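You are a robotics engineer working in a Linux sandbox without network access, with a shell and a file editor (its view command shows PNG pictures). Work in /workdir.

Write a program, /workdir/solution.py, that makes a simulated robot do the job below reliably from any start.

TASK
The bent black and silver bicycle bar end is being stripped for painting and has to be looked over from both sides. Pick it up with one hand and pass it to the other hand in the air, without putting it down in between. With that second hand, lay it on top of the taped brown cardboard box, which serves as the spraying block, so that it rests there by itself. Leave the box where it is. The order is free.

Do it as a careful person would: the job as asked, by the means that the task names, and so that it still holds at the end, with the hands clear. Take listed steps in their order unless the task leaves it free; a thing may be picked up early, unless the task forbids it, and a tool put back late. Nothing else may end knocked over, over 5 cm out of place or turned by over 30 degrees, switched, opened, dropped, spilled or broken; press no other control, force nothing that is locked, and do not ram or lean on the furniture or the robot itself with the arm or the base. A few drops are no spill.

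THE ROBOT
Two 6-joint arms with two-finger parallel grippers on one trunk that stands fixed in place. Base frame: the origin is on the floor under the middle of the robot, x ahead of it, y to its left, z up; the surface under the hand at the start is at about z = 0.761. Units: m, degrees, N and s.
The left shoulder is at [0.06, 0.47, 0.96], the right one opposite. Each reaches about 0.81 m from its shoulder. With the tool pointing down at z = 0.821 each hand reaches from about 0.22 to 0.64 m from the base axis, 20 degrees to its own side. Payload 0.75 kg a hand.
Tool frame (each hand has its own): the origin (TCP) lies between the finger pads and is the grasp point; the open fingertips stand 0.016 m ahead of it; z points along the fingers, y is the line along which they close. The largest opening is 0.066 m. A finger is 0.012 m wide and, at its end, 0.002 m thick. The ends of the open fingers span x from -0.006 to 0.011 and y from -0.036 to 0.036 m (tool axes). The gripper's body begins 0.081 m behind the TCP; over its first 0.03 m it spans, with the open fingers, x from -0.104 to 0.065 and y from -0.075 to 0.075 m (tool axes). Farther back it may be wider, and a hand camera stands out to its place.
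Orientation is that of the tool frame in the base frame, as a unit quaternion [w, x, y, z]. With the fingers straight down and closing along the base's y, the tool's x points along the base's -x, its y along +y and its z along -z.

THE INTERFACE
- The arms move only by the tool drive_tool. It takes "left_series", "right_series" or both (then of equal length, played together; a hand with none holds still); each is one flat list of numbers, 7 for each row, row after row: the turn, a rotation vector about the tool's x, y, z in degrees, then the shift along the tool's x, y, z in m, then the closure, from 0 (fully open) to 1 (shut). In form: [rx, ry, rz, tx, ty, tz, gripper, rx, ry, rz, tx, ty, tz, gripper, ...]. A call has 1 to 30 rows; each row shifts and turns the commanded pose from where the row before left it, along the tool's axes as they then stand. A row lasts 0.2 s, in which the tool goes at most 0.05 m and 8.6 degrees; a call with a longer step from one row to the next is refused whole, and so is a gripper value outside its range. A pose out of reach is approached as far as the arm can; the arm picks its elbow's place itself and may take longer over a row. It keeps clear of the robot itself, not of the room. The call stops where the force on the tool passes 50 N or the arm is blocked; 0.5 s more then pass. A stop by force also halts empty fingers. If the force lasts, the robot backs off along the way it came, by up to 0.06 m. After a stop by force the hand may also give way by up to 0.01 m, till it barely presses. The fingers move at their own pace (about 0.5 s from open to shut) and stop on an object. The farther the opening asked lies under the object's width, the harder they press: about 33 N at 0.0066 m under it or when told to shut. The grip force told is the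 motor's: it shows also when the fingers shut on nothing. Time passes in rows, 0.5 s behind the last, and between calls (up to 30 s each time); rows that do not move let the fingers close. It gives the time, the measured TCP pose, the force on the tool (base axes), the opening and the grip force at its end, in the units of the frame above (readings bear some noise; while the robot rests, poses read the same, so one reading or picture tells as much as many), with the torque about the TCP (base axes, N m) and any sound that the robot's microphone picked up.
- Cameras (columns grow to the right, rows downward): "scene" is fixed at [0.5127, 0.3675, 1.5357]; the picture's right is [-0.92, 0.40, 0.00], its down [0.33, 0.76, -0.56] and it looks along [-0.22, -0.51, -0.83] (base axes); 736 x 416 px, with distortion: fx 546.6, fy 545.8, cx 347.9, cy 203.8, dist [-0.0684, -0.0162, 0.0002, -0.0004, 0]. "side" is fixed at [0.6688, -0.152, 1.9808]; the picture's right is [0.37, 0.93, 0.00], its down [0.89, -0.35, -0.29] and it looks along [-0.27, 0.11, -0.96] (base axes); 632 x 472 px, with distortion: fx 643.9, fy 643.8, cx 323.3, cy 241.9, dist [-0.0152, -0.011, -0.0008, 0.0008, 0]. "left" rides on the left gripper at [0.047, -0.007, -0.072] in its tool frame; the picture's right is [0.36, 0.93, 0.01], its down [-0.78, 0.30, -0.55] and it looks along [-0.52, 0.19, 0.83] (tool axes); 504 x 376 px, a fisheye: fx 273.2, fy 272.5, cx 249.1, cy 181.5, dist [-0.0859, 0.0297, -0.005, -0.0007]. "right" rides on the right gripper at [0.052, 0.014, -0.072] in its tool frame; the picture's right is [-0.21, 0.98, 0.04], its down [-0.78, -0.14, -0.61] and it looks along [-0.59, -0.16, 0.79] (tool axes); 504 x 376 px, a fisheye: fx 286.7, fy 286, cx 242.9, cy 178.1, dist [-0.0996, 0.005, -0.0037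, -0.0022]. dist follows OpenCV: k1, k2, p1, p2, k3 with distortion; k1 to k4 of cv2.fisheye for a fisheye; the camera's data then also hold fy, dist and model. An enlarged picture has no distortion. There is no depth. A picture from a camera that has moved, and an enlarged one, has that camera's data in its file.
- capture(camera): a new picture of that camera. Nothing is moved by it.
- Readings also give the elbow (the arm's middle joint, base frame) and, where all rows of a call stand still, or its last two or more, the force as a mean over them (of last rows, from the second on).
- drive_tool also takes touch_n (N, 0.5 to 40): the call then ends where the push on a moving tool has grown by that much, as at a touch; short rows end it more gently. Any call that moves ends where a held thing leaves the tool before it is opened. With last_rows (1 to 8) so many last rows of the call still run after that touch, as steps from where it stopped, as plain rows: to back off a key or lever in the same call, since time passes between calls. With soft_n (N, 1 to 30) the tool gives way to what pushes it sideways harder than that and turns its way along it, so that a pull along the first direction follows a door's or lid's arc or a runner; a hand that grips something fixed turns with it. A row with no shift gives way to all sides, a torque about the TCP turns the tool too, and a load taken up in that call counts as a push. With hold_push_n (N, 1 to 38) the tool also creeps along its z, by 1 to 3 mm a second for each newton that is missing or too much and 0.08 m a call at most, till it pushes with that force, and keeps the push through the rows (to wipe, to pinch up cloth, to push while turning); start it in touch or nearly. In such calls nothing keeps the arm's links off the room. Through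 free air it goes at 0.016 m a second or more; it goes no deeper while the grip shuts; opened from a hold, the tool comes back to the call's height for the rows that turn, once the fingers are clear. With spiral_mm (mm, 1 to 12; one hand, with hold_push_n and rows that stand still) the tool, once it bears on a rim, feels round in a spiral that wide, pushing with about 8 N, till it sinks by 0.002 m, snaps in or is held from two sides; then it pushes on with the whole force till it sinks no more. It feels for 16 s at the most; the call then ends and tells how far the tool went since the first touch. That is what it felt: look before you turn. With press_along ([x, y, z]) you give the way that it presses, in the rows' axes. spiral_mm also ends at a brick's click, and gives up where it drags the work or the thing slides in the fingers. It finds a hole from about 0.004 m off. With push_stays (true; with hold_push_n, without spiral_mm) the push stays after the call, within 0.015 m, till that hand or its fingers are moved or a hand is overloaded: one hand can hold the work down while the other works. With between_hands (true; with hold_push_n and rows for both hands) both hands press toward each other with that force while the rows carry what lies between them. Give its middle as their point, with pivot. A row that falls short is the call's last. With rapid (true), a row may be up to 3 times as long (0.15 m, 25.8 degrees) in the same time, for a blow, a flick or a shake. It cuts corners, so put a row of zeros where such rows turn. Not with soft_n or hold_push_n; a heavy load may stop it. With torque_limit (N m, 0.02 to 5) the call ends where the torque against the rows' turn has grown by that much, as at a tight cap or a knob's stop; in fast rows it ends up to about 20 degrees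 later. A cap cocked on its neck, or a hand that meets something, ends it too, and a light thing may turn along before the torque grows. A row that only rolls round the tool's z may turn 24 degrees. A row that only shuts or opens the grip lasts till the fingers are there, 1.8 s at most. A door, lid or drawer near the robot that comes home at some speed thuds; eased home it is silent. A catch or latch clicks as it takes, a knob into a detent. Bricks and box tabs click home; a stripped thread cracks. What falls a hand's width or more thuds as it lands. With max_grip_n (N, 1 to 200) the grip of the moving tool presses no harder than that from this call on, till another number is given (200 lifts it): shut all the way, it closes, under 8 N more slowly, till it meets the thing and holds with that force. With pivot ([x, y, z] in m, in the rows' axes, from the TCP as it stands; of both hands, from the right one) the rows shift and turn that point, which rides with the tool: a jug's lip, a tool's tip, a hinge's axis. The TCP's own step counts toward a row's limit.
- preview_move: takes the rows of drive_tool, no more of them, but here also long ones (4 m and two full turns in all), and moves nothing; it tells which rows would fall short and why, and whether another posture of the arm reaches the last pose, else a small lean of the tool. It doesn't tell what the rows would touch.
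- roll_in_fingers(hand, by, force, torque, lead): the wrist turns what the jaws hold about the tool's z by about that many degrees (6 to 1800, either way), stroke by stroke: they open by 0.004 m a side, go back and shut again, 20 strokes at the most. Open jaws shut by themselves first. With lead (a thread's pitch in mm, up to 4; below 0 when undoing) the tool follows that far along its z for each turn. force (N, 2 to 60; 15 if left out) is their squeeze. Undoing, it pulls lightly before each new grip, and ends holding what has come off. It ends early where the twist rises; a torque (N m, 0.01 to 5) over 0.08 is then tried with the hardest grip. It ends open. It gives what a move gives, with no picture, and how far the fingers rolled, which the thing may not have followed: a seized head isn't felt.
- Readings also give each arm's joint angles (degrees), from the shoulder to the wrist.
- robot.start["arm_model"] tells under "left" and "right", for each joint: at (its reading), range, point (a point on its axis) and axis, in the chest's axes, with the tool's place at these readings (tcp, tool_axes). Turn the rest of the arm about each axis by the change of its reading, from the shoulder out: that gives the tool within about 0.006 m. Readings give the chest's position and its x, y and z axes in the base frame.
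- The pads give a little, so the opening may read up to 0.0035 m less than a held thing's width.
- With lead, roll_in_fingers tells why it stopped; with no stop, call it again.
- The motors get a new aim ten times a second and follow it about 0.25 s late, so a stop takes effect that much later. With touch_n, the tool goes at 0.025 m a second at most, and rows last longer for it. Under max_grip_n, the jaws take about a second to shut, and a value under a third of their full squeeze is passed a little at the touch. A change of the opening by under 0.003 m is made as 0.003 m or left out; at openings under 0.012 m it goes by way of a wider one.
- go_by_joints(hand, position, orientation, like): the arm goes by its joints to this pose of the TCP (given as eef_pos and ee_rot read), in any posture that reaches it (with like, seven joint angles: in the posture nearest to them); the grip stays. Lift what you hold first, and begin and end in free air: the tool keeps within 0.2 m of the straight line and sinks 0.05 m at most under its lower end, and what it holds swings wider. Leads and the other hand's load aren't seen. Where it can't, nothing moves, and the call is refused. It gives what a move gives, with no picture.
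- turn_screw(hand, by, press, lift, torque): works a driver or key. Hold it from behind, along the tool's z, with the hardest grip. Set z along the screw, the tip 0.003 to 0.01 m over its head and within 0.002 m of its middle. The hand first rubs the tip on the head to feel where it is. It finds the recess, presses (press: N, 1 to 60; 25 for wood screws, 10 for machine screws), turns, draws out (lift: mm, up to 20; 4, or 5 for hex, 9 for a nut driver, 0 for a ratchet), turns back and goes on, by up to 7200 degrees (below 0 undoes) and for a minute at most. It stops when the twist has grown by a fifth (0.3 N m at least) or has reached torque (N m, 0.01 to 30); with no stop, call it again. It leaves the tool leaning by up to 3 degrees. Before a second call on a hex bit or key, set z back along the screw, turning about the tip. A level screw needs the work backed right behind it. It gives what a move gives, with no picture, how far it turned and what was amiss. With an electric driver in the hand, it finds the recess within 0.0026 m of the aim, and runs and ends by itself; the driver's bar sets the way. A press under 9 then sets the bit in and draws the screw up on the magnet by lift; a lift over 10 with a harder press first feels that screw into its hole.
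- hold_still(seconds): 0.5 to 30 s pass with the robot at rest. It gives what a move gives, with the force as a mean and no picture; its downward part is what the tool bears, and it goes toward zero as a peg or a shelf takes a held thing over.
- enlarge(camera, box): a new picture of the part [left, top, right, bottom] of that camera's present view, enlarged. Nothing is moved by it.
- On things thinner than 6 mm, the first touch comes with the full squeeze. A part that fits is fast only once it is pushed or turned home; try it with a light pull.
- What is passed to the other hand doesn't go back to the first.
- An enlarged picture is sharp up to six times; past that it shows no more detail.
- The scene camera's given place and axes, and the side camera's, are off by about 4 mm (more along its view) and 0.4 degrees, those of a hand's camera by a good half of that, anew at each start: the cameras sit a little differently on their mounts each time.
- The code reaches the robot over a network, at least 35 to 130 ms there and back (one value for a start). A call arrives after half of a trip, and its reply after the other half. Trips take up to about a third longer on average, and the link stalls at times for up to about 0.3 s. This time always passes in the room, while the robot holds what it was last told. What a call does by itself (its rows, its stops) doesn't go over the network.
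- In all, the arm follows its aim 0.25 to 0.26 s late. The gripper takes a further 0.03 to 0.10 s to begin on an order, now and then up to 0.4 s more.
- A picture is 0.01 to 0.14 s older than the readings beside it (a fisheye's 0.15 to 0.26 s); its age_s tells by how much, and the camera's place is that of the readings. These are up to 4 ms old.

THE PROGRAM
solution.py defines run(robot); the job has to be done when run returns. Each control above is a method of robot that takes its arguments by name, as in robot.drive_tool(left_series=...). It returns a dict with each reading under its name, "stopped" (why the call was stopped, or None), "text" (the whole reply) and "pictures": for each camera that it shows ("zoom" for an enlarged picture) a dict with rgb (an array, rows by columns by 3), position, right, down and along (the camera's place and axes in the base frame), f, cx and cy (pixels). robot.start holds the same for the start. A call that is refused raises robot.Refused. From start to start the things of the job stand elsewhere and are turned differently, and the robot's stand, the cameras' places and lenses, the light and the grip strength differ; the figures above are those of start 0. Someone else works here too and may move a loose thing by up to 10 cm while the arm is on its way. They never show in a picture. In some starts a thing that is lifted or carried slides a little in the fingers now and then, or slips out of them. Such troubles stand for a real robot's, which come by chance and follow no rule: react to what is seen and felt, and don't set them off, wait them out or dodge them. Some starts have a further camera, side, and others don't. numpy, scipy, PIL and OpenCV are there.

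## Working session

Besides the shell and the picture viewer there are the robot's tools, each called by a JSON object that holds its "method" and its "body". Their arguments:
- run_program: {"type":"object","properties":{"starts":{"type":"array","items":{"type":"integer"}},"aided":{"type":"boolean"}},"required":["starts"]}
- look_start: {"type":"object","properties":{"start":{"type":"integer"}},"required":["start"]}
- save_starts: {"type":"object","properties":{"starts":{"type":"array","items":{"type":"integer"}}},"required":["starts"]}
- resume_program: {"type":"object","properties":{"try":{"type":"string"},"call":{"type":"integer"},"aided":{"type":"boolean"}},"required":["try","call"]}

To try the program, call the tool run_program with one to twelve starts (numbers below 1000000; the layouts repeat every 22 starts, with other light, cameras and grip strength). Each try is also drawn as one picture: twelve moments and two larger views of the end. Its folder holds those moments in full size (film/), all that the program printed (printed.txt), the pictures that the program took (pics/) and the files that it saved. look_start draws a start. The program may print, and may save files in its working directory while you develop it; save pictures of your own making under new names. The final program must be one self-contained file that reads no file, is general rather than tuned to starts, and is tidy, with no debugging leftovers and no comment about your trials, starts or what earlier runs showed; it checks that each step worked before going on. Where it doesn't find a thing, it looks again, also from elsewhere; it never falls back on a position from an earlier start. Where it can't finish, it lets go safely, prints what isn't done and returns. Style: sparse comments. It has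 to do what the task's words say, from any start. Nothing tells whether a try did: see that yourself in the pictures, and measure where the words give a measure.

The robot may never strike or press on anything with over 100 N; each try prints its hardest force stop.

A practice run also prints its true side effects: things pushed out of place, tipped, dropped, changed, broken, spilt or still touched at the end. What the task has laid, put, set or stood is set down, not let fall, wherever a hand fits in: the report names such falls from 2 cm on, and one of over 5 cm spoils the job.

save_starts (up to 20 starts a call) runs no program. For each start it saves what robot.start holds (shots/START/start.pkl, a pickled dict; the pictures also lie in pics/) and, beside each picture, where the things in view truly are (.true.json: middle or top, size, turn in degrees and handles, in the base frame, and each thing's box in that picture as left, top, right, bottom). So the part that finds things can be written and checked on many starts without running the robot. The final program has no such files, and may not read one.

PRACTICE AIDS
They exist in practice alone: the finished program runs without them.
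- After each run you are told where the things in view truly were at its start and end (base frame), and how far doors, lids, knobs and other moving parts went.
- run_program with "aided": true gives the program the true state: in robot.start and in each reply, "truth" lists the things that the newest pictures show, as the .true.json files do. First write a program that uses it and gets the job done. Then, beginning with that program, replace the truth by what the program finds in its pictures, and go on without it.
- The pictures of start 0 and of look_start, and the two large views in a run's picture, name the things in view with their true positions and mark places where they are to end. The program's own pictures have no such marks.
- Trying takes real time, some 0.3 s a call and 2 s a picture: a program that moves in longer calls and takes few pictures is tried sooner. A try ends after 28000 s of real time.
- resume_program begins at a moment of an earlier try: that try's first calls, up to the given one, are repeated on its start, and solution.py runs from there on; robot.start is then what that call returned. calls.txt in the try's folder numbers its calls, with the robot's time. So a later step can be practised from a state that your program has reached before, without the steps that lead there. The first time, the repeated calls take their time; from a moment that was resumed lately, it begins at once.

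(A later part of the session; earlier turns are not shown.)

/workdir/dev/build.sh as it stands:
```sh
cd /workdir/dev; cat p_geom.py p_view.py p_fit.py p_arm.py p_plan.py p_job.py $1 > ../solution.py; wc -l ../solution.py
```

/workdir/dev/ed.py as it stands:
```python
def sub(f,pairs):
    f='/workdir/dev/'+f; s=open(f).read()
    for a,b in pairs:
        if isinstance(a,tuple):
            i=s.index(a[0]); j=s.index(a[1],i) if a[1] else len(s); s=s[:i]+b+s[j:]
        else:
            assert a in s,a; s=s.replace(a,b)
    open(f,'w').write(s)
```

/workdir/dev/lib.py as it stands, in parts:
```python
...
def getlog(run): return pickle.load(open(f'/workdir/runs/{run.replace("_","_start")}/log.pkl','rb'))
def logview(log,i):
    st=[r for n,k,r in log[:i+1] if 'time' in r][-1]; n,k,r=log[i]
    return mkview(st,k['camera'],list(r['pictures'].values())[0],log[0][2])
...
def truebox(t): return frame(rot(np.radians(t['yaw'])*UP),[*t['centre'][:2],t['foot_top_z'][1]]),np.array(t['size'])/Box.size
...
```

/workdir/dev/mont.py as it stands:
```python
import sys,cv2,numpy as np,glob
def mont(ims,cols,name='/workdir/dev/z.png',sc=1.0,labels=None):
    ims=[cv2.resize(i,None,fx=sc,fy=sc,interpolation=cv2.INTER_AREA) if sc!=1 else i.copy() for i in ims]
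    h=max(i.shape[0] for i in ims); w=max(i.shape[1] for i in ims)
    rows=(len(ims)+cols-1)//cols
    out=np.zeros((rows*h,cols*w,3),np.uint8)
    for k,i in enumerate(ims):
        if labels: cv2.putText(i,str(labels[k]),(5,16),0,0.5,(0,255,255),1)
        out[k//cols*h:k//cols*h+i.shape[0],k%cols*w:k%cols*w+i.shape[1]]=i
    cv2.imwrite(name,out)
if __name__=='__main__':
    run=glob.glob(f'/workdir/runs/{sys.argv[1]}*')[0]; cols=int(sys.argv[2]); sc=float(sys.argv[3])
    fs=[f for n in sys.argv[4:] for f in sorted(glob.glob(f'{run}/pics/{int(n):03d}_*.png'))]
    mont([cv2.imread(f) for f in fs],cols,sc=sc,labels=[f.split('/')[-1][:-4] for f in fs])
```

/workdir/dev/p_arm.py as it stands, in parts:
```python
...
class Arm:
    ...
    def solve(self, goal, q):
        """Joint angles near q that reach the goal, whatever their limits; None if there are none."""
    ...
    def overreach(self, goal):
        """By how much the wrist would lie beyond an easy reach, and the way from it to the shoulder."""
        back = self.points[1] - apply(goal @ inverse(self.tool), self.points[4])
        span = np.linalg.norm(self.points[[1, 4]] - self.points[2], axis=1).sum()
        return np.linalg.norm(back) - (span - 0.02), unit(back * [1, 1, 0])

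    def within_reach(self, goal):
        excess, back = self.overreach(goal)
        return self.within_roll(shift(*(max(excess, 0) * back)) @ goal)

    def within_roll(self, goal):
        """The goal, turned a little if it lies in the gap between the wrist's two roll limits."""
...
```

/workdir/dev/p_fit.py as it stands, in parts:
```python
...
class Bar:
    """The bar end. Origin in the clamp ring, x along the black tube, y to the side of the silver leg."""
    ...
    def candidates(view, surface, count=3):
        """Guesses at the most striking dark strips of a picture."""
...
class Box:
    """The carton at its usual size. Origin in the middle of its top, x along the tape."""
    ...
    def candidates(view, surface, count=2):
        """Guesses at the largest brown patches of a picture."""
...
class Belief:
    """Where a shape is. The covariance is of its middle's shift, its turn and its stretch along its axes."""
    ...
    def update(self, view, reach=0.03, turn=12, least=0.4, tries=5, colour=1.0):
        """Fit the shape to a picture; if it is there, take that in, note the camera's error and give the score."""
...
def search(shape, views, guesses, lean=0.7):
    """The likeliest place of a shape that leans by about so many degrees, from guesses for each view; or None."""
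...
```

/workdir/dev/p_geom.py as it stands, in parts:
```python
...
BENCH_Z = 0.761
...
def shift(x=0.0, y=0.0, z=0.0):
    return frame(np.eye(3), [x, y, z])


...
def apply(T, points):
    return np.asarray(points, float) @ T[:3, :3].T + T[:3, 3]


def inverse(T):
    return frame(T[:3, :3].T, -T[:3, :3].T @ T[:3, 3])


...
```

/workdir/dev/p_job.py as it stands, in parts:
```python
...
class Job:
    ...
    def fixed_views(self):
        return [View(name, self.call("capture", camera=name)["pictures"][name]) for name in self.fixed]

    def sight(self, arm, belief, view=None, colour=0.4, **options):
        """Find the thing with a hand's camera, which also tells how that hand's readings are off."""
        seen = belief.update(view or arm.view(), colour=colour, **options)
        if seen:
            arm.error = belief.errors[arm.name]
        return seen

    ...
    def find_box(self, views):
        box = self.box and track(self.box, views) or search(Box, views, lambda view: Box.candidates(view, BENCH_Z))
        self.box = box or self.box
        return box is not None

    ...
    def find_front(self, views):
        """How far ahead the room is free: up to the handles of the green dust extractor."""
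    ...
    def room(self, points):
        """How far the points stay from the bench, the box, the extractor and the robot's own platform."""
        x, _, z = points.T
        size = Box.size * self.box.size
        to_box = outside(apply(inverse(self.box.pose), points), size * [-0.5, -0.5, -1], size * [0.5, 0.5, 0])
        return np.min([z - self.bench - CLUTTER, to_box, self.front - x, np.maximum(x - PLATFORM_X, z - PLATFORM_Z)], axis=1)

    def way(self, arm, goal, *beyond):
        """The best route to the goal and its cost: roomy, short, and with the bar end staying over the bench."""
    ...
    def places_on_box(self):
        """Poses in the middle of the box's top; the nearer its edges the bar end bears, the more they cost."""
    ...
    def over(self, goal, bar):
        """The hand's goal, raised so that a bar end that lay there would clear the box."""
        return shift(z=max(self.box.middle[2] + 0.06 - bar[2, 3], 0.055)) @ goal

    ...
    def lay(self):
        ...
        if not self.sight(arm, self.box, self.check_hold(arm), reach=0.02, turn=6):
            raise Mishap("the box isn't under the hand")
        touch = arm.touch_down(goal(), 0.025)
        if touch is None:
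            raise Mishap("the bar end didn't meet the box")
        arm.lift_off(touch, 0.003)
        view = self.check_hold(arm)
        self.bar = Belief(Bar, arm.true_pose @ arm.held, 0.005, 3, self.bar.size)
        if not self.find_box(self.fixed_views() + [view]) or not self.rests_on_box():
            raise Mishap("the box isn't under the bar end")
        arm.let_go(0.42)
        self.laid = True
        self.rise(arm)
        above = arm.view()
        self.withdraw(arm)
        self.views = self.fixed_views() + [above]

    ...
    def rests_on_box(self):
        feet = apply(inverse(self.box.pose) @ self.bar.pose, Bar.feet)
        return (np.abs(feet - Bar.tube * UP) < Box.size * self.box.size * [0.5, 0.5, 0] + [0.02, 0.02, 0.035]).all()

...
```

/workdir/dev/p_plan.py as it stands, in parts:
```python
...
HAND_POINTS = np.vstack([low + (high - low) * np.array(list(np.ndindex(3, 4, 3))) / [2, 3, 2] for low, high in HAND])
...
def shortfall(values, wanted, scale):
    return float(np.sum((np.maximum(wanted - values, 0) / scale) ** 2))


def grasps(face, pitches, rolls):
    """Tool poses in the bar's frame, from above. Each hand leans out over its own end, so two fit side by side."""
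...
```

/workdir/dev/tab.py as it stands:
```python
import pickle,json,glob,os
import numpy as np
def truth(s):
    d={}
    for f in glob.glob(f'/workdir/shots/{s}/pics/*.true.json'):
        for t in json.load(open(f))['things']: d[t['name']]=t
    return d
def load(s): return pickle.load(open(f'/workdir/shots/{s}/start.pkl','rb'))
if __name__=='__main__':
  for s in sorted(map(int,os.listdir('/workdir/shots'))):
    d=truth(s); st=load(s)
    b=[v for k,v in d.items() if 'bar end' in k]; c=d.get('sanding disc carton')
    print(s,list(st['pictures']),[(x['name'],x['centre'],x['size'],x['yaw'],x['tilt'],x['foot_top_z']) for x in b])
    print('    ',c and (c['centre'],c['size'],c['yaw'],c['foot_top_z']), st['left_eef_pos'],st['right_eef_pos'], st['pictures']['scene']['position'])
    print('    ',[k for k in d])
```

{"method": "run_program", "body": {"starts": [10200,160215,110210], "aided": true}}

```text
start 10200: the program ran to its end; ended at 342 s after 261 calls; force stops 0; side effects: none; picture: runs/021_start10200/film.png
truly, at the start (base frame, m): left bar end middle [0.37, -0.001, 0.778], turned 104.0 degrees; sanding disc carton middle [0.436, -0.39, 0.8], turned 2.0 degrees; pinch bolt middle [0.419, -0.082, 0.785], turned 104.0 degrees; extractor switch middle [0.589, -0.575, 1.053], turned to -0.0 degrees (shut 0.0, open 50.0); filter door middle [0.612, -0.458, 0.965], turned to 0.0 degrees (shut 0.0, open 110.0); hand brush middle [0.394, -0.543, 0.803], turned -3.0 degrees; hex key middle [0.498, 0.236, 0.766], turned -126.0 degrees; dust drawer middle [0.65, -0.468, 0.836], slid to 0.0 (shut 0.0, open 0.09); polishing mop middle [0.612, 0.117, 0.787], turned -44.0 degrees; alloy bar middle [0.306, -0.765, 0.768], turned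 -122.0 degrees; steel tube middle [0.777, -0.404, 1.211], turned -93.0 degrees; steel plate middle [0.4, -0.788, 0.766], turned -100.0 degrees; dark red tube middle [0.782, -0.377, 1.211], turned -93.0 degrees; drill plug middle [0.651, -0.769, 0.879], turned -93.0 degrees; thin alloy rod middle [0.789, -0.36, 1.21], turned -93.0 degrees
truly, at the end (base frame, m): left bar end middle [0.381, 0.031, 0.778], turned 45.0 degrees; sanding disc carton middle [0.426, -0.402, 0.8], turned 3.0 degrees; hex key middle [0.498, 0.236, 0.766], turned -126.0 degrees; bar of polishing compound middle [0.528, 0.363, 0.776], turned -77.0 degrees; hand brush middle [0.394, -0.543, 0.803], turned -3.0 degrees; filter door middle [0.612, -0.458, 0.965], turned to 0.0 degrees (shut 0.0, open 110.0); pinch bolt middle [0.338, -0.053, 0.785], turned 45.0 degrees; sanding block middle [0.586, 0.481, 0.779], turned -57.0 degrees; dust drawer middle [0.65, -0.468, 0.836], slid to 0.0 (shut 0.0, open 0.09); polishing mop middle [0.612, 0.117, 0.787], turned -44.0 degrees
truly, parts that move: extractor switch turns from 0 (shut) to 50 (open) degrees: -0 at the start, -0 to -0 on the way, -0 at the end; filter door turns from 0 (shut) to 110 (open) degrees: 0 at the start, 0 to 0 on the way, 0 at the end; dust drawer slides from 0 (shut) to 90 (open) mm: 0 at the start, 0 to 0 on the way, 0 at the end; table crank turns from 0 (shut) to 8000 (open) degrees: -0 at the start, -0 to -0 on the way, -0 at the end
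Setback: the bar end isn't where it was
Setback: the box isn't where it was
Setback: the box isn't under the bar end
Setback: the box isn't under the bar end
Setback: the box isn't under the bar end
Setback: the box isn't under the bar end
Setback: the box isn't under the bar end
Not done: the bar end isn't seen resting on the box.

start 160215: the program ran to its end; ended at 166 s after 111 calls; force stops 0; side effects: none; picture: runs/021_start160215/film.png
truly, at the start (base frame, m): left bar end middle [0.414, -0.075, 0.78], turned 153.0 degrees; sanding disc carton middle [0.513, -0.284, 0.802], turned -2.0 degrees; extractor switch middle [0.616, -0.542, 1.055], turned to -0.0 degrees (shut 0.0, open 50.0); hand brush middle [0.423, -0.499, 0.804], turned -7.0 degrees; filter door middle [0.646, -0.427, 0.967], turned to 0.0 degrees (shut 0.0, open 110.0); pinch bolt middle [0.507, -0.09, 0.786], turned 153.0 degrees; polishing mop middle [0.563, 0.076, 0.788], turned -51.0 degrees; dust drawer middle [0.683, -0.439, 0.837], slid to 0.0 (shut 0.0, open 0.09); hex key middle [0.576, 0.23, 0.768], turned -68.0 degrees; alloy bar middle [0.346, -0.719, 0.769], turned -136.0 degrees; steel plate middle [0.476, -0.764, 0.768], turned -56.0 degrees; steel tube middle [0.813, -0.382, 1.213], turned -97.0 degrees
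truly, at the end (base frame, m): left bar end middle [0.524, -0.269, 0.852], turned -43.0 degrees; sanding disc carton middle [0.512, -0.285, 0.802], turned -2.0 degrees; pinch bolt middle [0.438, -0.229, 0.858], turned -43.0 degrees; hand brush middle [0.423, -0.499, 0.804], turned -7.0 degrees; filter door middle [0.646, -0.427, 0.967], turned to 0.0 degrees (shut 0.0, open 110.0); hex key middle [0.576, 0.23, 0.768], turned -68.0 degrees; bar of polishing compound middle [0.58, 0.419, 0.778], turned -49.0 degrees; extractor switch middle [0.616, -0.542, 1.055], turned to -0.0 degrees (shut 0.0, open 50.0); polishing mop middle [0.563, 0.076, 0.788], turned -51.0 degrees; dust drawer middle [0.683, -0.439, 0.837], slid to 0.0 (shut 0.0, open 0.09)
truly, parts that move: extractor switch turns from 0 (shut) to 50 (open) degrees: -0 at the start, -0 to -0 on the way, -0 at the end; filter door turns from 0 (shut) to 110 (open) degrees: 0 at the start, 0 to 0 on the way, 0 at the end; dust drawer slides from 0 (shut) to 90 (open) mm: 0 at the start, 0 to 0 on the way, 0 at the end; table crank turns from 0 (shut) to 8000 (open) degrees: -0 at the start, -0 to -0 on the way, -0 at the end
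Setback: the bar end isn't where it was
Setback: the box isn't where it was
Done:

start 110210: the program ran to its end; ended at 170 s after 108 calls; force stops 0; side effects: none; picture: runs/021_start110210/film.png
truly, at the start (base frame, m): left bar end middle [0.493, 0.022, 0.777], turned -34.0 degrees; sanding disc carton middle [0.502, -0.21, 0.799], turned 135.0 degrees; hand brush middle [0.435, -0.448, 0.801], turned 3.0 degrees; filter door middle [0.641, -0.337, 0.964], turned to 0.0 degrees (shut 0.0, open 110.0); extractor switch middle [0.633, -0.456, 1.052], turned to -0.0 degrees (shut 0.0, open 50.0); pinch bolt middle [0.403, 0.048, 0.783], turned -34.0 degrees; filter cartridge middle [0.701, -0.341, 0.945], turned -87.0 degrees; dust drawer middle [0.681, -0.342, 0.835], slid to 0.0 (shut 0.0, open 0.09); steel plate middle [0.521, -0.652, 0.765], turned -62.0 degrees; hex key middle [0.447, 0.313, 0.765], turned -75.0 degrees; alloy bar middle [0.394, -0.671, 0.767], turned -133.0 degrees; polishing mop middle [0.581, 0.175, 0.786], turned -31.0 degrees; steel tube middle [0.798, -0.263, 1.21], turned -87.0 degrees; dark red tube middle [0.801, -0.236, 1.21], turned -87.0 degrees
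truly, at the end (base frame, m): left bar end middle [0.512, -0.216, 0.848], turned -118.0 degrees; sanding disc carton middle [0.503, -0.209, 0.799], turned 136.0 degrees; filter door middle [0.641, -0.337, 0.964], turned to 0.0 degrees (shut 0.0, open 110.0); pinch bolt middle [0.53, -0.123, 0.854], turned -118.0 degrees; filter cartridge middle [0.701, -0.341, 0.945], turned -87.0 degrees; hand brush middle [0.435, -0.448, 0.801], turned 3.0 degrees; extractor switch middle [0.633, -0.456, 1.052], turned to -0.0 degrees (shut 0.0, open 50.0); dust drawer middle [0.681, -0.342, 0.835], slid to 0.0 (shut 0.0, open 0.09); hex key middle [0.447, 0.313, 0.765], turned -75.0 degrees; bar of polishing compound middle [0.463, 0.477, 0.775], turned -133.0 degrees; polishing mop middle [0.581, 0.175, 0.786], turned -31.0 degrees; steel tube middle [0.798, -0.263, 1.21], turned -87.0 degrees; dark red tube middle [0.801, -0.236, 1.21], turned -87.0 degrees; table crank middle [0.793, -0.1, 0.817], turned to -0.0 degrees (shut 0.0, open 8000.0); thin alloy rod middle [0.805, -0.219, 1.209], turned -87.0 degrees; sanding block middle [0.507, 0.601, 0.778], turned -14.0 degrees
truly, parts that move: filter door turns from 0 (shut) to 110 (open) degrees: 0 at the start, 0 to 0 on the way, 0 at the end; extractor switch turns from 0 (shut) to 50 (open) degrees: -0 at the start, -0 to -0 on the way, -0 at the end; dust drawer slides from 0 (shut) to 90 (open) mm: 0 at the start, 0 to 0 on the way, 0 at the end; table vice screw turns from -634 (shut) to 2336 (open) degrees: 0 at the start, 0 to 0 on the way, 0 at the end; table crank turns from 0 (shut) to 8000 (open) degrees: -0 at the start, -0 to -0 on the way, -0 at the end; drill table slides from 0 (shut) to 200 (open) mm: -0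 at the start, -0 to -0 on the way, -0 at the end; table vice jaw slides from -7 (shut) to 26 (open) mm: 0 at the start, 0 to 0 on the way, 0 at the end
Setback: the bar end isn't where it was
Setback: the box isn't where it was
Done:
```

```bash
cd /workdir/dev && python ev.py 021; grep -v settle ../runs/021_start10200/out.txt | cut -c1-150 | awk '/== lay/{n++} n==2' ; grep -A6 liftoff ../runs/021_start1[16]*/out.txt | grep Box | cut -c22-130
```

```text
021_start10200 side feet [ 9. 12. 13.] com 51.0 boxmoved 16 F 22 took ('leg',0,0).021 ('ring',35,0).0208 touch [(T,8.),(T,1.),(T,2.),(T,2.),(T,2.),(T,2.),(T,5.)] fail 1 sb 7 []
021_start110210 side feet [-3. 11. -6.] com 56.0 boxmoved 1 F 31 took ('ring',10,0).0202 ('leg',30,-12).0179 touch [(T,9.),(T,6.)] fail 1 sb 2 []
021_start160215 side feet [11. 19. 11.] com 45.0 boxmoved 1 F 31 took ('leg',0,0).0211 ('ring',35,0).0202 touch [(T,13.),(T,6.)] fail 2 sb 2 []
72 == lay front 0.530 bench 0.756 t 124
74  hold right [0.76, 0.75, 0.0, 0.76] pitch 33 [ 0.409 -0.292  0.912] yaw -45 tilt 2 T [0.413, -0.289, 0.919] -45.0 3
77  hold right [0.78, 0.78, 0.0, 0.78] pitch 33 [ 0.438 -0.383  0.895] yaw -49 tilt 3 T [0.442, -0.38, 0.901] -49.0 4
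79  fit Box scene ok 0.83 lk 1.0 sh 1.00 err -0 -0 1 | -0.2 0.0 0.0   [ 0.433 -0.395  0.828] yaw 2 tilt 0 T [0.436, -0.39, 0.8] 2.0 0
79  fit Box side FAIL 0.41 lk 0.3 sh 1.00 err    [ 0.433 -0.395  0.828] yaw 2 tilt 0 T [0.436, -0.39, 0.8] 2.0 0
79  fit Box right ok 0.86 lk 1.0 sh 0.50 err 1 -1 0 | 3.3 0.8 -6.5   [ 0.432 -0.394  0.829] yaw 2 tilt 0 T [0.436, -0.39, 0.8] 2.0 0
79  fit Box right ok 0.87 lk 1.0 sh 0.50 err 1 -1 0 | 3.3 1.0 -6.5   [ 0.432 -0.394  0.829] yaw 2 tilt 0 T [0.436, -0.39, 0.8] 2.0 0
83  hold right [0.73, 0.72, 0.0, 0.7] pitch 33 [ 0.44  -0.387  0.873] yaw -48 tilt 3 T [0.443, -0.383, 0.879] -48.0 5
83  fit Box right ok 0.87 lk 1.0 sh 0.48 err 2 -1 1 | 2.9 1.2 -6.8   [ 0.433 -0.394  0.829] yaw 2 tilt 0 T [0.436, -0.39, 0.8] 2.0 0
95 touch True off [ 0. -1.  1.] right [ 0.396 -0.383  0.847] F [0.3, -0.3, -1.4] gap 0.0208 t 150.5
98   liftoff right [ 0.395 -0.382  0.85 ] F [-6.6, -3.9, -5.8] gap 0.0208 t 152.8
100  hold right [0.68, 0.0, 0.0, 0.66] pitch 33 [ 0.438 -0.385  0.847] yaw -48 tilt 3 T [0.441, -0.381, 0.853] -48.0 4
102  fit Box scene FAIL 0.71 lk 0.4 sh 1.00 err    [ 0.433 -0.394  0.829] yaw 2 tilt 0 T [0.434, -0.392, 0.8] 2.0 0
102  fit Box side FAIL 0.39 lk 0.4 sh 1.00 err    [ 0.433 -0.394  0.829] yaw 2 tilt 0 T [0.434, -0.392, 0.8] 2.0 0
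102  fit Box right ok 0.92 lk 1.0 sh 0.50 err 2 -1 0 | 2.5 0.6 -6.9   [ 0.429 -0.397  0.829] yaw 2 tilt 0 T [0.434, -0.392, 0.8] 2.0 0
102 search Box () None T [0.434, -0.392, 0.8] 2.0 0
Setback: the box isn't under the bar end
103 == survey
109  hold right [0.77, 0.75, 0.0, 0.75] pitch 33 [ 0.437 -0.386  0.871] yaw -48 tilt 3 T [0.44, -0.383, 0.878] -48.0 4
109  fit Box scene ok 0.71 lk 1.0 sh 1.00 err 0 -0 1 | -0.1 0.1 0.0   [ 0.433 -0.398  0.829] yaw 2 tilt 0 T [0.434, -0.392, 0.8] 2.0 0
109  fit Box side FAIL 0.38 lk 0.2 sh 1.00 err    [ 0.433 -0.398  0.829] yaw 2 tilt 0 T [0.434, -0.392, 0.8] 2.0 0
109  fit Box left unseen
109  fit Box right ok 0.88 lk 1.0 sh 0.50 err 1 -0 1 | 3.1 1.3 -6.8   [ 0.431 -0.396  0.829] yaw 2 tilt 0 T [0.434, -0.392, 0.8] 2.0 0
10/out.txt-102  fit Box scene ok 0.65 lk 1.0 sh 1.00 err -0 0 1 | -0.1 0.0 -0.0   [ 0.499 -0.218  0.828] yaw 
10/out.txt-102  fit Box side ok 0.61 lk 1.0 sh 1.00 err 0 2 1 | 0.2 0.1 0.6   [ 0.504 -0.216  0.828] yaw -44 
10/out.txt-102  fit Box right ok 0.88 lk 1.0 sh 0.27 err -6 0 -1 | -2.6 -6.4 -1.5   [ 0.501 -0.219  0.828] ya
10/out.txt-108  fit Box scene ok 0.66 lk 1.0 sh 1.00 err -0 -0 -0 | 0.1 -0.0 -0.0   [ 0.498 -0.222  0.828] ya
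15/out.txt-104  fit Box scene FAIL 0.61 lk 0.6 sh 1.00 err    [ 0.51  -0.287  0.825] yaw -2 tilt 0 T [0.512, 
15/out.txt-104  fit Box side ok 0.62 lk 1.0 sh 1.00 err 0 -0 4 | 0.2 -0.0 0.0   [ 0.512 -0.295  0.824] yaw -2
15/out.txt-104  fit Box right ok 0.90 lk 1.0 sh 0.43 err -1 -3 2 | 0.8 3.0 -1.5   [ 0.508 -0.289  0.824] yaw 
15/out.txt-111  fit Box scene ok 0.81 lk 1.0 sh 1.00 err 0 0 1 | -0.1 0.0 0.0   [ 0.515 -0.283  0.824] yaw -2
```

```bash
cd /workdir/dev && export OMP_NUM_THREADS=1 && python - <<'E'
from ed import sub
sub('p_job.py',[
('''        if not self.find_box(self.fixed_views() + [view]) or not self.rests_on_box():
''','''        seen = self.sight(arm, self.box, view, reach=0.02, turn=6) or self.find_box(self.fixed_views() + [view])
        if not seen or not self.rests_on_box():
'''),
])
E
grep -v settle ../runs/021_start110210/out.txt | cut -c1-150 | awk '/== lay/{n++} n>=1' | head -24
python - <<'E'
from lib import *
log=getlog('021_110210'); 
class R: start=log[0][2]
j=Job(R)
for n,k,r in log[:78]: j.state.update(r)
T={t['name']:t for t in log[0][2]['truth']}; P,S=truebox(T['sanding disc carton']); j.box=Belief(Box,P,0.001,1,S); j.front=j.find_front(j.views); print(j.front,S)
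a=j.right; a.aim=a.pose; a.held=inverse([g for g in grasps(1,[30],[-12])][1].pose); held=a.held
for cost,pose in j.places_on_box():
    goal=pose@inverse(held); ex=a.overreach(shift(z=0.03)@goal)[0]
    print('%4.0f m %.1f ex %.0f room %.1f ends %.1f way %.1f'%(np.degrees(np.arctan2(pose[1,0],pose[0,0])),cost,1000*ex,shortfall(j.room(apply(goal,HAND_POINTS)),0.03,0.01),shortfall(j.front - apply(pose, Bar.ends)[:, 0], -0.01, 0.02),j.way(a,a.within_reach(j.over(goal,pose)),a.within_roll(goal))[0]))
E
```

```text
58 == lay front 0.595 bench 0.763 t 111
60  hold right [0.87, 0.86, 0.74, 0.0] pitch 31 [ 0.443 -0.01   0.875] yaw -124 tilt 4 T [0.443, -0.006, 0.883] -125.0 4
63  hold right [0.89, 0.88, 0.0, 0.89] pitch 31 [ 0.476 -0.133  0.893] yaw -105 tilt 3 T [0.473, -0.128, 0.902] -106.0 3
65  fit Box scene FAIL 0.28 lk 1.0 sh 1.00 err    [ 0.471 -0.132  0.836] yaw -44 tilt 1 T [0.502, -0.21, 0.799] 135.0 0
65  fit Box side FAIL 0.31 lk 0.5 sh 1.00 err    [ 0.471 -0.132  0.836] yaw -44 tilt 1 T [0.502, -0.21, 0.799] 135.0 0
65  fit Box right FAIL 0.15 lk 0.0 sh 0.35 err    [ 0.471 -0.132  0.836] yaw -44 tilt 1 T [0.502, -0.21, 0.799] 135.0 0
65 search Box () ('[ 0.503 -0.218  0.828] yaw -45 tilt 1', [0.59, 0.45]) T [0.502, -0.21, 0.799] 135.0 0
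65  fit Box right ok 0.77 lk 1.0 sh 0.34 err -2 2 -2 | 0.4 -3.4 1.4   [ 0.504 -0.217  0.827] yaw -45 tilt 1 T [0.502, -0.21, 0.799] 135.0 0
Setback: the box isn't where it was
65 == survey
71  hold right [0.89, 0.88, 0.66, 0.89] pitch 31 [ 0.477 -0.134  0.894] yaw -106 tilt 3 T [0.473, -0.128, 0.902] -106.0 3
71  fit Box scene ok 0.61 lk 1.0 sh 1.00 err -0 -0 1 | -0.0 0.3 -0.0   [ 0.5   -0.221  0.827] yaw -45 tilt 1 T [0.502, -0.21, 0.799] 135.0 0
71  fit Box side FAIL 0.52 lk 0.7 sh 1.00 err    [ 0.5   -0.221  0.827] yaw -45 tilt 1 T [0.502, -0.21, 0.799] 135.0 0
71  fit Box left unseen
71  fit Box right ok 0.77 lk 1.0 sh 0.34 err -2 3 -2 | 0.7 -4.3 1.2   [ 0.502 -0.218  0.827] yaw -45 tilt 1 T [0.502, -0.21, 0.799] 135.0 0
71 == lay front 0.595 bench 0.761 t 129
73  hold right [0.89, 0.88, 0.83, 0.89] pitch 31 [ 0.477 -0.134  0.894] yaw -106 tilt 3 T [0.474, -0.128, 0.902] -106.0 3
76  hold right [0.85, 0.83, 0.75, 0.85] pitch 31 [ 0.509 -0.221  0.886] yaw -115 tilt 2 T [0.507, -0.213, 0.895] -115.0 3
78  fit Box scene ok 0.68 lk 1.0 sh 1.00 err -0 -0 -0 | 0.0 0.0 -0.0   [ 0.498 -0.223  0.827] yaw -46 tilt 1 T [0.502, -0.21, 0.799] 135.0 0
78  fit Box side ok 0.60 lk 1.0 sh 1.00 err 1 3 3 | 0.3 0.1 0.5   [ 0.502 -0.219  0.828] yaw -45 tilt 1 T [0.502, -0.21, 0.799] 135.0 0
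78  fit Box right ok 0.89 lk 1.0 sh 0.33 err -2 2 -2 | -1.7 -4.1 0.5   [ 0.502 -0.218  0.828] yaw -45 tilt 1 T [0.502, -0.21, 0.799] 135.0 0
78  fit Box right ok 0.89 lk 1.0 sh 0.33 err -3 2 -2 | -1.6 -4.1 0.5   [ 0.501 -0.218  0.828] yaw -45 tilt 1 T [0.502, -0.21, 0.799] 135.0 0
81  hold right [0.83, 0.8, 0.69, 0.82] pitch 31 [ 0.512 -0.223  0.876] yaw -115 tilt 4 T [0.51, -0.215, 0.882] -116.0 4
81  fit Box right ok 0.89 lk 1.0 sh 0.32 err -4 2 -1 | -2.1 -5.3 -0.4   [ 0.5   -0.218  0.828] yaw -45 tilt 1 T [0.502, -0.21, 0.799] 135.0 0
0.5949999999999999 [0.9427 1.0556 1.0429]
 135 m 5.9 ex 81 room 0.1 ends 0.0 way inf
 145 m 4.9 ex 53 room 0.2 ends 0.0 way inf
 155 m 2.5 ex 21 room 0.0 ends 0.0 way inf
 165 m 0.3 ex -13 room 0.0 ends 0.0 way 1.4
 175 m 0.7 ex -50 room 0.0 ends 0.0 way 1.0
-175 m 6.5 ex -89 room 0.2 ends 0.0 way 1.7
-165 m 15.6 ex -129 room 0.1 ends 0.0 way 1.9
-105 m 15.6 ex -302 room 0.0 ends 0.0 way inf
 -95 m 6.5 ex -299 room 0.0 ends 0.0 way inf
 -85 m 0.7 ex -284 room 0.0 ends 0.0 way 0.6
 -75 m 0.3 ex -260 room 0.0 ends 0.0 way 0.7
 -65 m 2.5 ex -228 room 0.2 ends 0.0 way 1.5
 -55 m 4.9 ex -191 room 6.3 ends 0.0 way 0.9
 -45 m 5.9 ex -152 room 23.6 ends 0.0 way 0.7
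 -35 m 4.9 ex -112 room 47.5 ends 0.0 way 0.7
 -25 m 2.5 ex -73 room 76.2 ends 0.0 way 0.7
 -15 m 0.3 ex -35 room 118.4 ends 0.0 way 0.8
  -5 m 0.7 ex 1 room 174.8 ends 0.0 way 2.5
   5 m 6.5 ex 35 room 262.3 ends 0.0 way inf
  15 m 15.6 ex 65 room 341.5 ends 0.0 way inf
  75 m 15.6 ex 157 room 330.1 ends 0.0 way inf
  85 m 6.5 ex 156 room 276.8 ends 0.0 way inf
  95 m 0.7 ex 150 room 208.6 ends 0.0 way inf
 105 m 0.3 ex 139 room 135.0 ends 0.0 way inf
 115 m 2.5 ex 124 room 68.3 ends 0.0 way inf
 125 m 4.9 ex 104 room 19.8 ends 0.0 way inf
```

```bash
cd /workdir/dev && export OMP_NUM_THREADS=1 && python - <<'E'
from lib import *
log=getlog('021_110210'); 
class R: start=log[0][2]
j=Job(R)
for n,k,r in log[:74]: j.state.update(r)
T={t['name']:t for t in log[0][2]['truth']}; P,S=truebox(T['sanding disc carton']); j.box=Belief(Box,shift(0,-0.008,-0.007)@P,0.001,1,S); j.front=j.find_front(j.views); print(j.front,S)
a=j.right; a.aim=a.pose; a.held=inverse([g for g in grasps(1,[30],[-12])][1].pose); held=a.held; print(np.degrees(a.joints))
for cost,pose in j.places_on_box():
    goal=pose@inverse(held); ex=a.overreach(shift(z=0.03)@goal)[0]
    if ex<0.008: print('%4.0f m %.1f ex %.0f room %.1f ends %.1f way %.1f'%(np.degrees(np.arctan2(pose[1,0],pose[0,0])),cost,1000*ex,shortfall(j.room(apply(goal,HAND_POINTS)),0.03,0.01),shortfall(j.front - apply(pose, Bar.ends)[:, 0], -0.01, 0.02),j.way(a,a.within_reach(j.over(goal,pose)),a.within_roll(goal))[0]))
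views=[logview(log,i) for i in (64,65,63)]
b=search(Box, views, lambda view: Box.candidates(view, BENCH_Z)); print(b and b.size)
E
```

```text
0.5949999999999999 [0.9427 1.0556 1.0429]
[20.6 29.5 87.8 37.  64.9 49.3]
 165 m 0.3 ex -20 room 0.0 ends 0.0 way 1.0
 175 m 0.7 ex -57 room 0.0 ends 0.0 way 1.5
-175 m 6.5 ex -96 room 0.2 ends 0.0 way 2.0
-165 m 15.6 ex -136 room 0.1 ends 0.0 way 2.0
-105 m 15.6 ex -306 room 0.0 ends 0.0 way inf
 -95 m 6.5 ex -303 room 0.0 ends 0.0 way inf
 -85 m 0.7 ex -287 room 0.0 ends 0.0 way 0.6
 -75 m 0.3 ex -262 room 0.0 ends 0.0 way 0.6
 -65 m 2.5 ex -229 room 0.2 ends 0.0 way 0.7
 -55 m 4.9 ex -192 room 6.3 ends 0.0 way 0.6
 -45 m 5.9 ex -153 room 23.6 ends 0.0 way 0.6
 -35 m 4.9 ex -113 room 47.5 ends 0.0 way 0.7
 -25 m 2.5 ex -74 room 76.2 ends 0.0 way 0.7
 -15 m 0.3 ex -36 room 118.4 ends 0.0 way 0.7
  -5 m 0.7 ex 0 room 174.8 ends 0.0 way 2.7
[0.9452 1.0299 0.9621]
```

```bash
cd /workdir/dev && export OMP_NUM_THREADS=1 && python - <<'E'
from lib import *
log=getlog('021_110210'); 
class R: start=log[0][2]
j=Job(R); j.face=1
for n,k,r in log[:74]: j.state.update(r)
T={t['name']:t for t in log[0][2]['truth']}; P,S=truebox(T['sanding disc carton']); j.box=Belief(Box,shift(0,-0.008,-0.007)@P,0.001,1,S); j.front=j.find_front(j.views); print(j.front,S)
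a=j.right; a.aim=a.pose; a.held=inverse([g for g in grasps(1,[30],[-12])][1].pose); held=a.held; print(np.degrees(a.joints))
for cost,pose in j.places_on_box():
    goal=pose@inverse(held); ex=a.overreach(shift(z=0.03)@goal)[0]
    if ex<0.03: print('%4.0f m %.1f ex %.0f room %.1f ends %.1f way %.1f'%(np.degrees(np.arctan2(pose[1,0],pose[0,0])),cost,1000*ex,shortfall(j.room(apply(goal,HAND_POINTS)),0.03,0.01),shortfall(j.front - apply(pose, Bar.ends)[:, 0], -0.01, 0.02),j.way(a,a.within_reach(j.over(goal,pose)),a.within_roll(goal))[0]), np.degrees(q) if (q:=a.solve(goal,a.joints)) is not None else None)
E
```

```text
0.5949999999999999 [0.9427 1.0556 1.0429]
[20.6 29.5 87.8 37.  64.9 49.3]
 135 m 5.9 ex -158 room 0.0 ends 0.0 way 24.0 [ 48.9806  27.367  102.5921 -45.5704  44.1543 247.1521]
 145 m 2.2 ex -186 room 0.0 ends 0.0 way 19.6 [ 47.0972  23.4181 109.7505 -49.0478  35.4469 241.4122]
 155 m 0.2 ex -210 room 0.0 ends 0.0 way 16.1 [ 44.2209  20.0653 115.7088 -51.6683  26.7068 233.9388]
 165 m 5.5 ex -229 room 0.0 ends 0.0 way 16.4 [ 40.3463  17.4541 120.26   -50.992   18.0441 222.2949]
 175 m 15.5 ex -241 room 0.0 ends 0.0 way 22.5 [ 35.2734  15.7829 123.1294 -36.3427  10.06   195.6521]
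-115 m 12.8 ex -136 room 0.9 ends 0.0 way 0.3 [ 9.558  30.7121 96.4813 40.8286 57.0753 41.6124]
-105 m 3.6 ex -105 room 19.8 ends 0.0 way 0.3 [ 9.1741 35.5406 87.4191 37.0154 65.702  37.1168]
 -95 m 0.3 ex -73 room 60.3 ends 0.0 way 0.3 [ 9.5697 41.1158 76.8268 33.5369 74.5728 33.0055]
 -85 m 3.1 ex -40 room 117.1 ends 0.0 way 0.3 [10.628  47.803  63.9347 30.4486 84.128  29.3412]
 -75 m 6.7 ex -8 room 178.4 ends 0.0 way 0.3 [12.0685 55.9816 47.9448 27.8458 94.9108 26.0219]
 -65 m 8.8 ex 22 room 233.9 ends 0.0 way inf [ 13.8061  71.1162  17.8287  26.799  111.9774  25.5578]
  75 m 3.6 ex 16 room 0.1 ends 0.0 way 25.3 [ 45.8657  83.0186  -6.321  -32.211  118.1466 -99.675 ]
  85 m 0.3 ex -12 room 0.0 ends 0.0 way 23.8 [ 47.5447  54.7337  50.3846 -30.4469  89.4954 268.0328]
  95 m 3.1 ex -44 room 0.0 ends 0.0 way 23.8 [ 48.9187  46.8446  65.7782 -32.9401  78.8276 265.0045]
 105 m 6.7 ex -78 room 0.0 ends 0.0 way 23.9 [ 49.8917  40.2651  78.4352 -35.9179  69.2223 261.5928]
 115 m 8.8 ex -112 room 0.0 ends 0.0 way 23.9 [ 50.3565  34.4564  89.4412 -39.3229  60.1379 257.9562]
 125 m 8.5 ex -138 room 0.0 ends 0.0 way 23.9 [ 50.073   30.3578  97.0761 -42.6412  51.996  253.1434]
```

```bash
cd /workdir && sh dev/build.sh p_log.py; python -c "print([s%22 for s in [10200,311,322,433,546,657,768,879,981,1094]])"
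```

```text
1336 ../solution.py
[14, 3, 14, 15, 18, 19, 20, 21, 13, 16]
```

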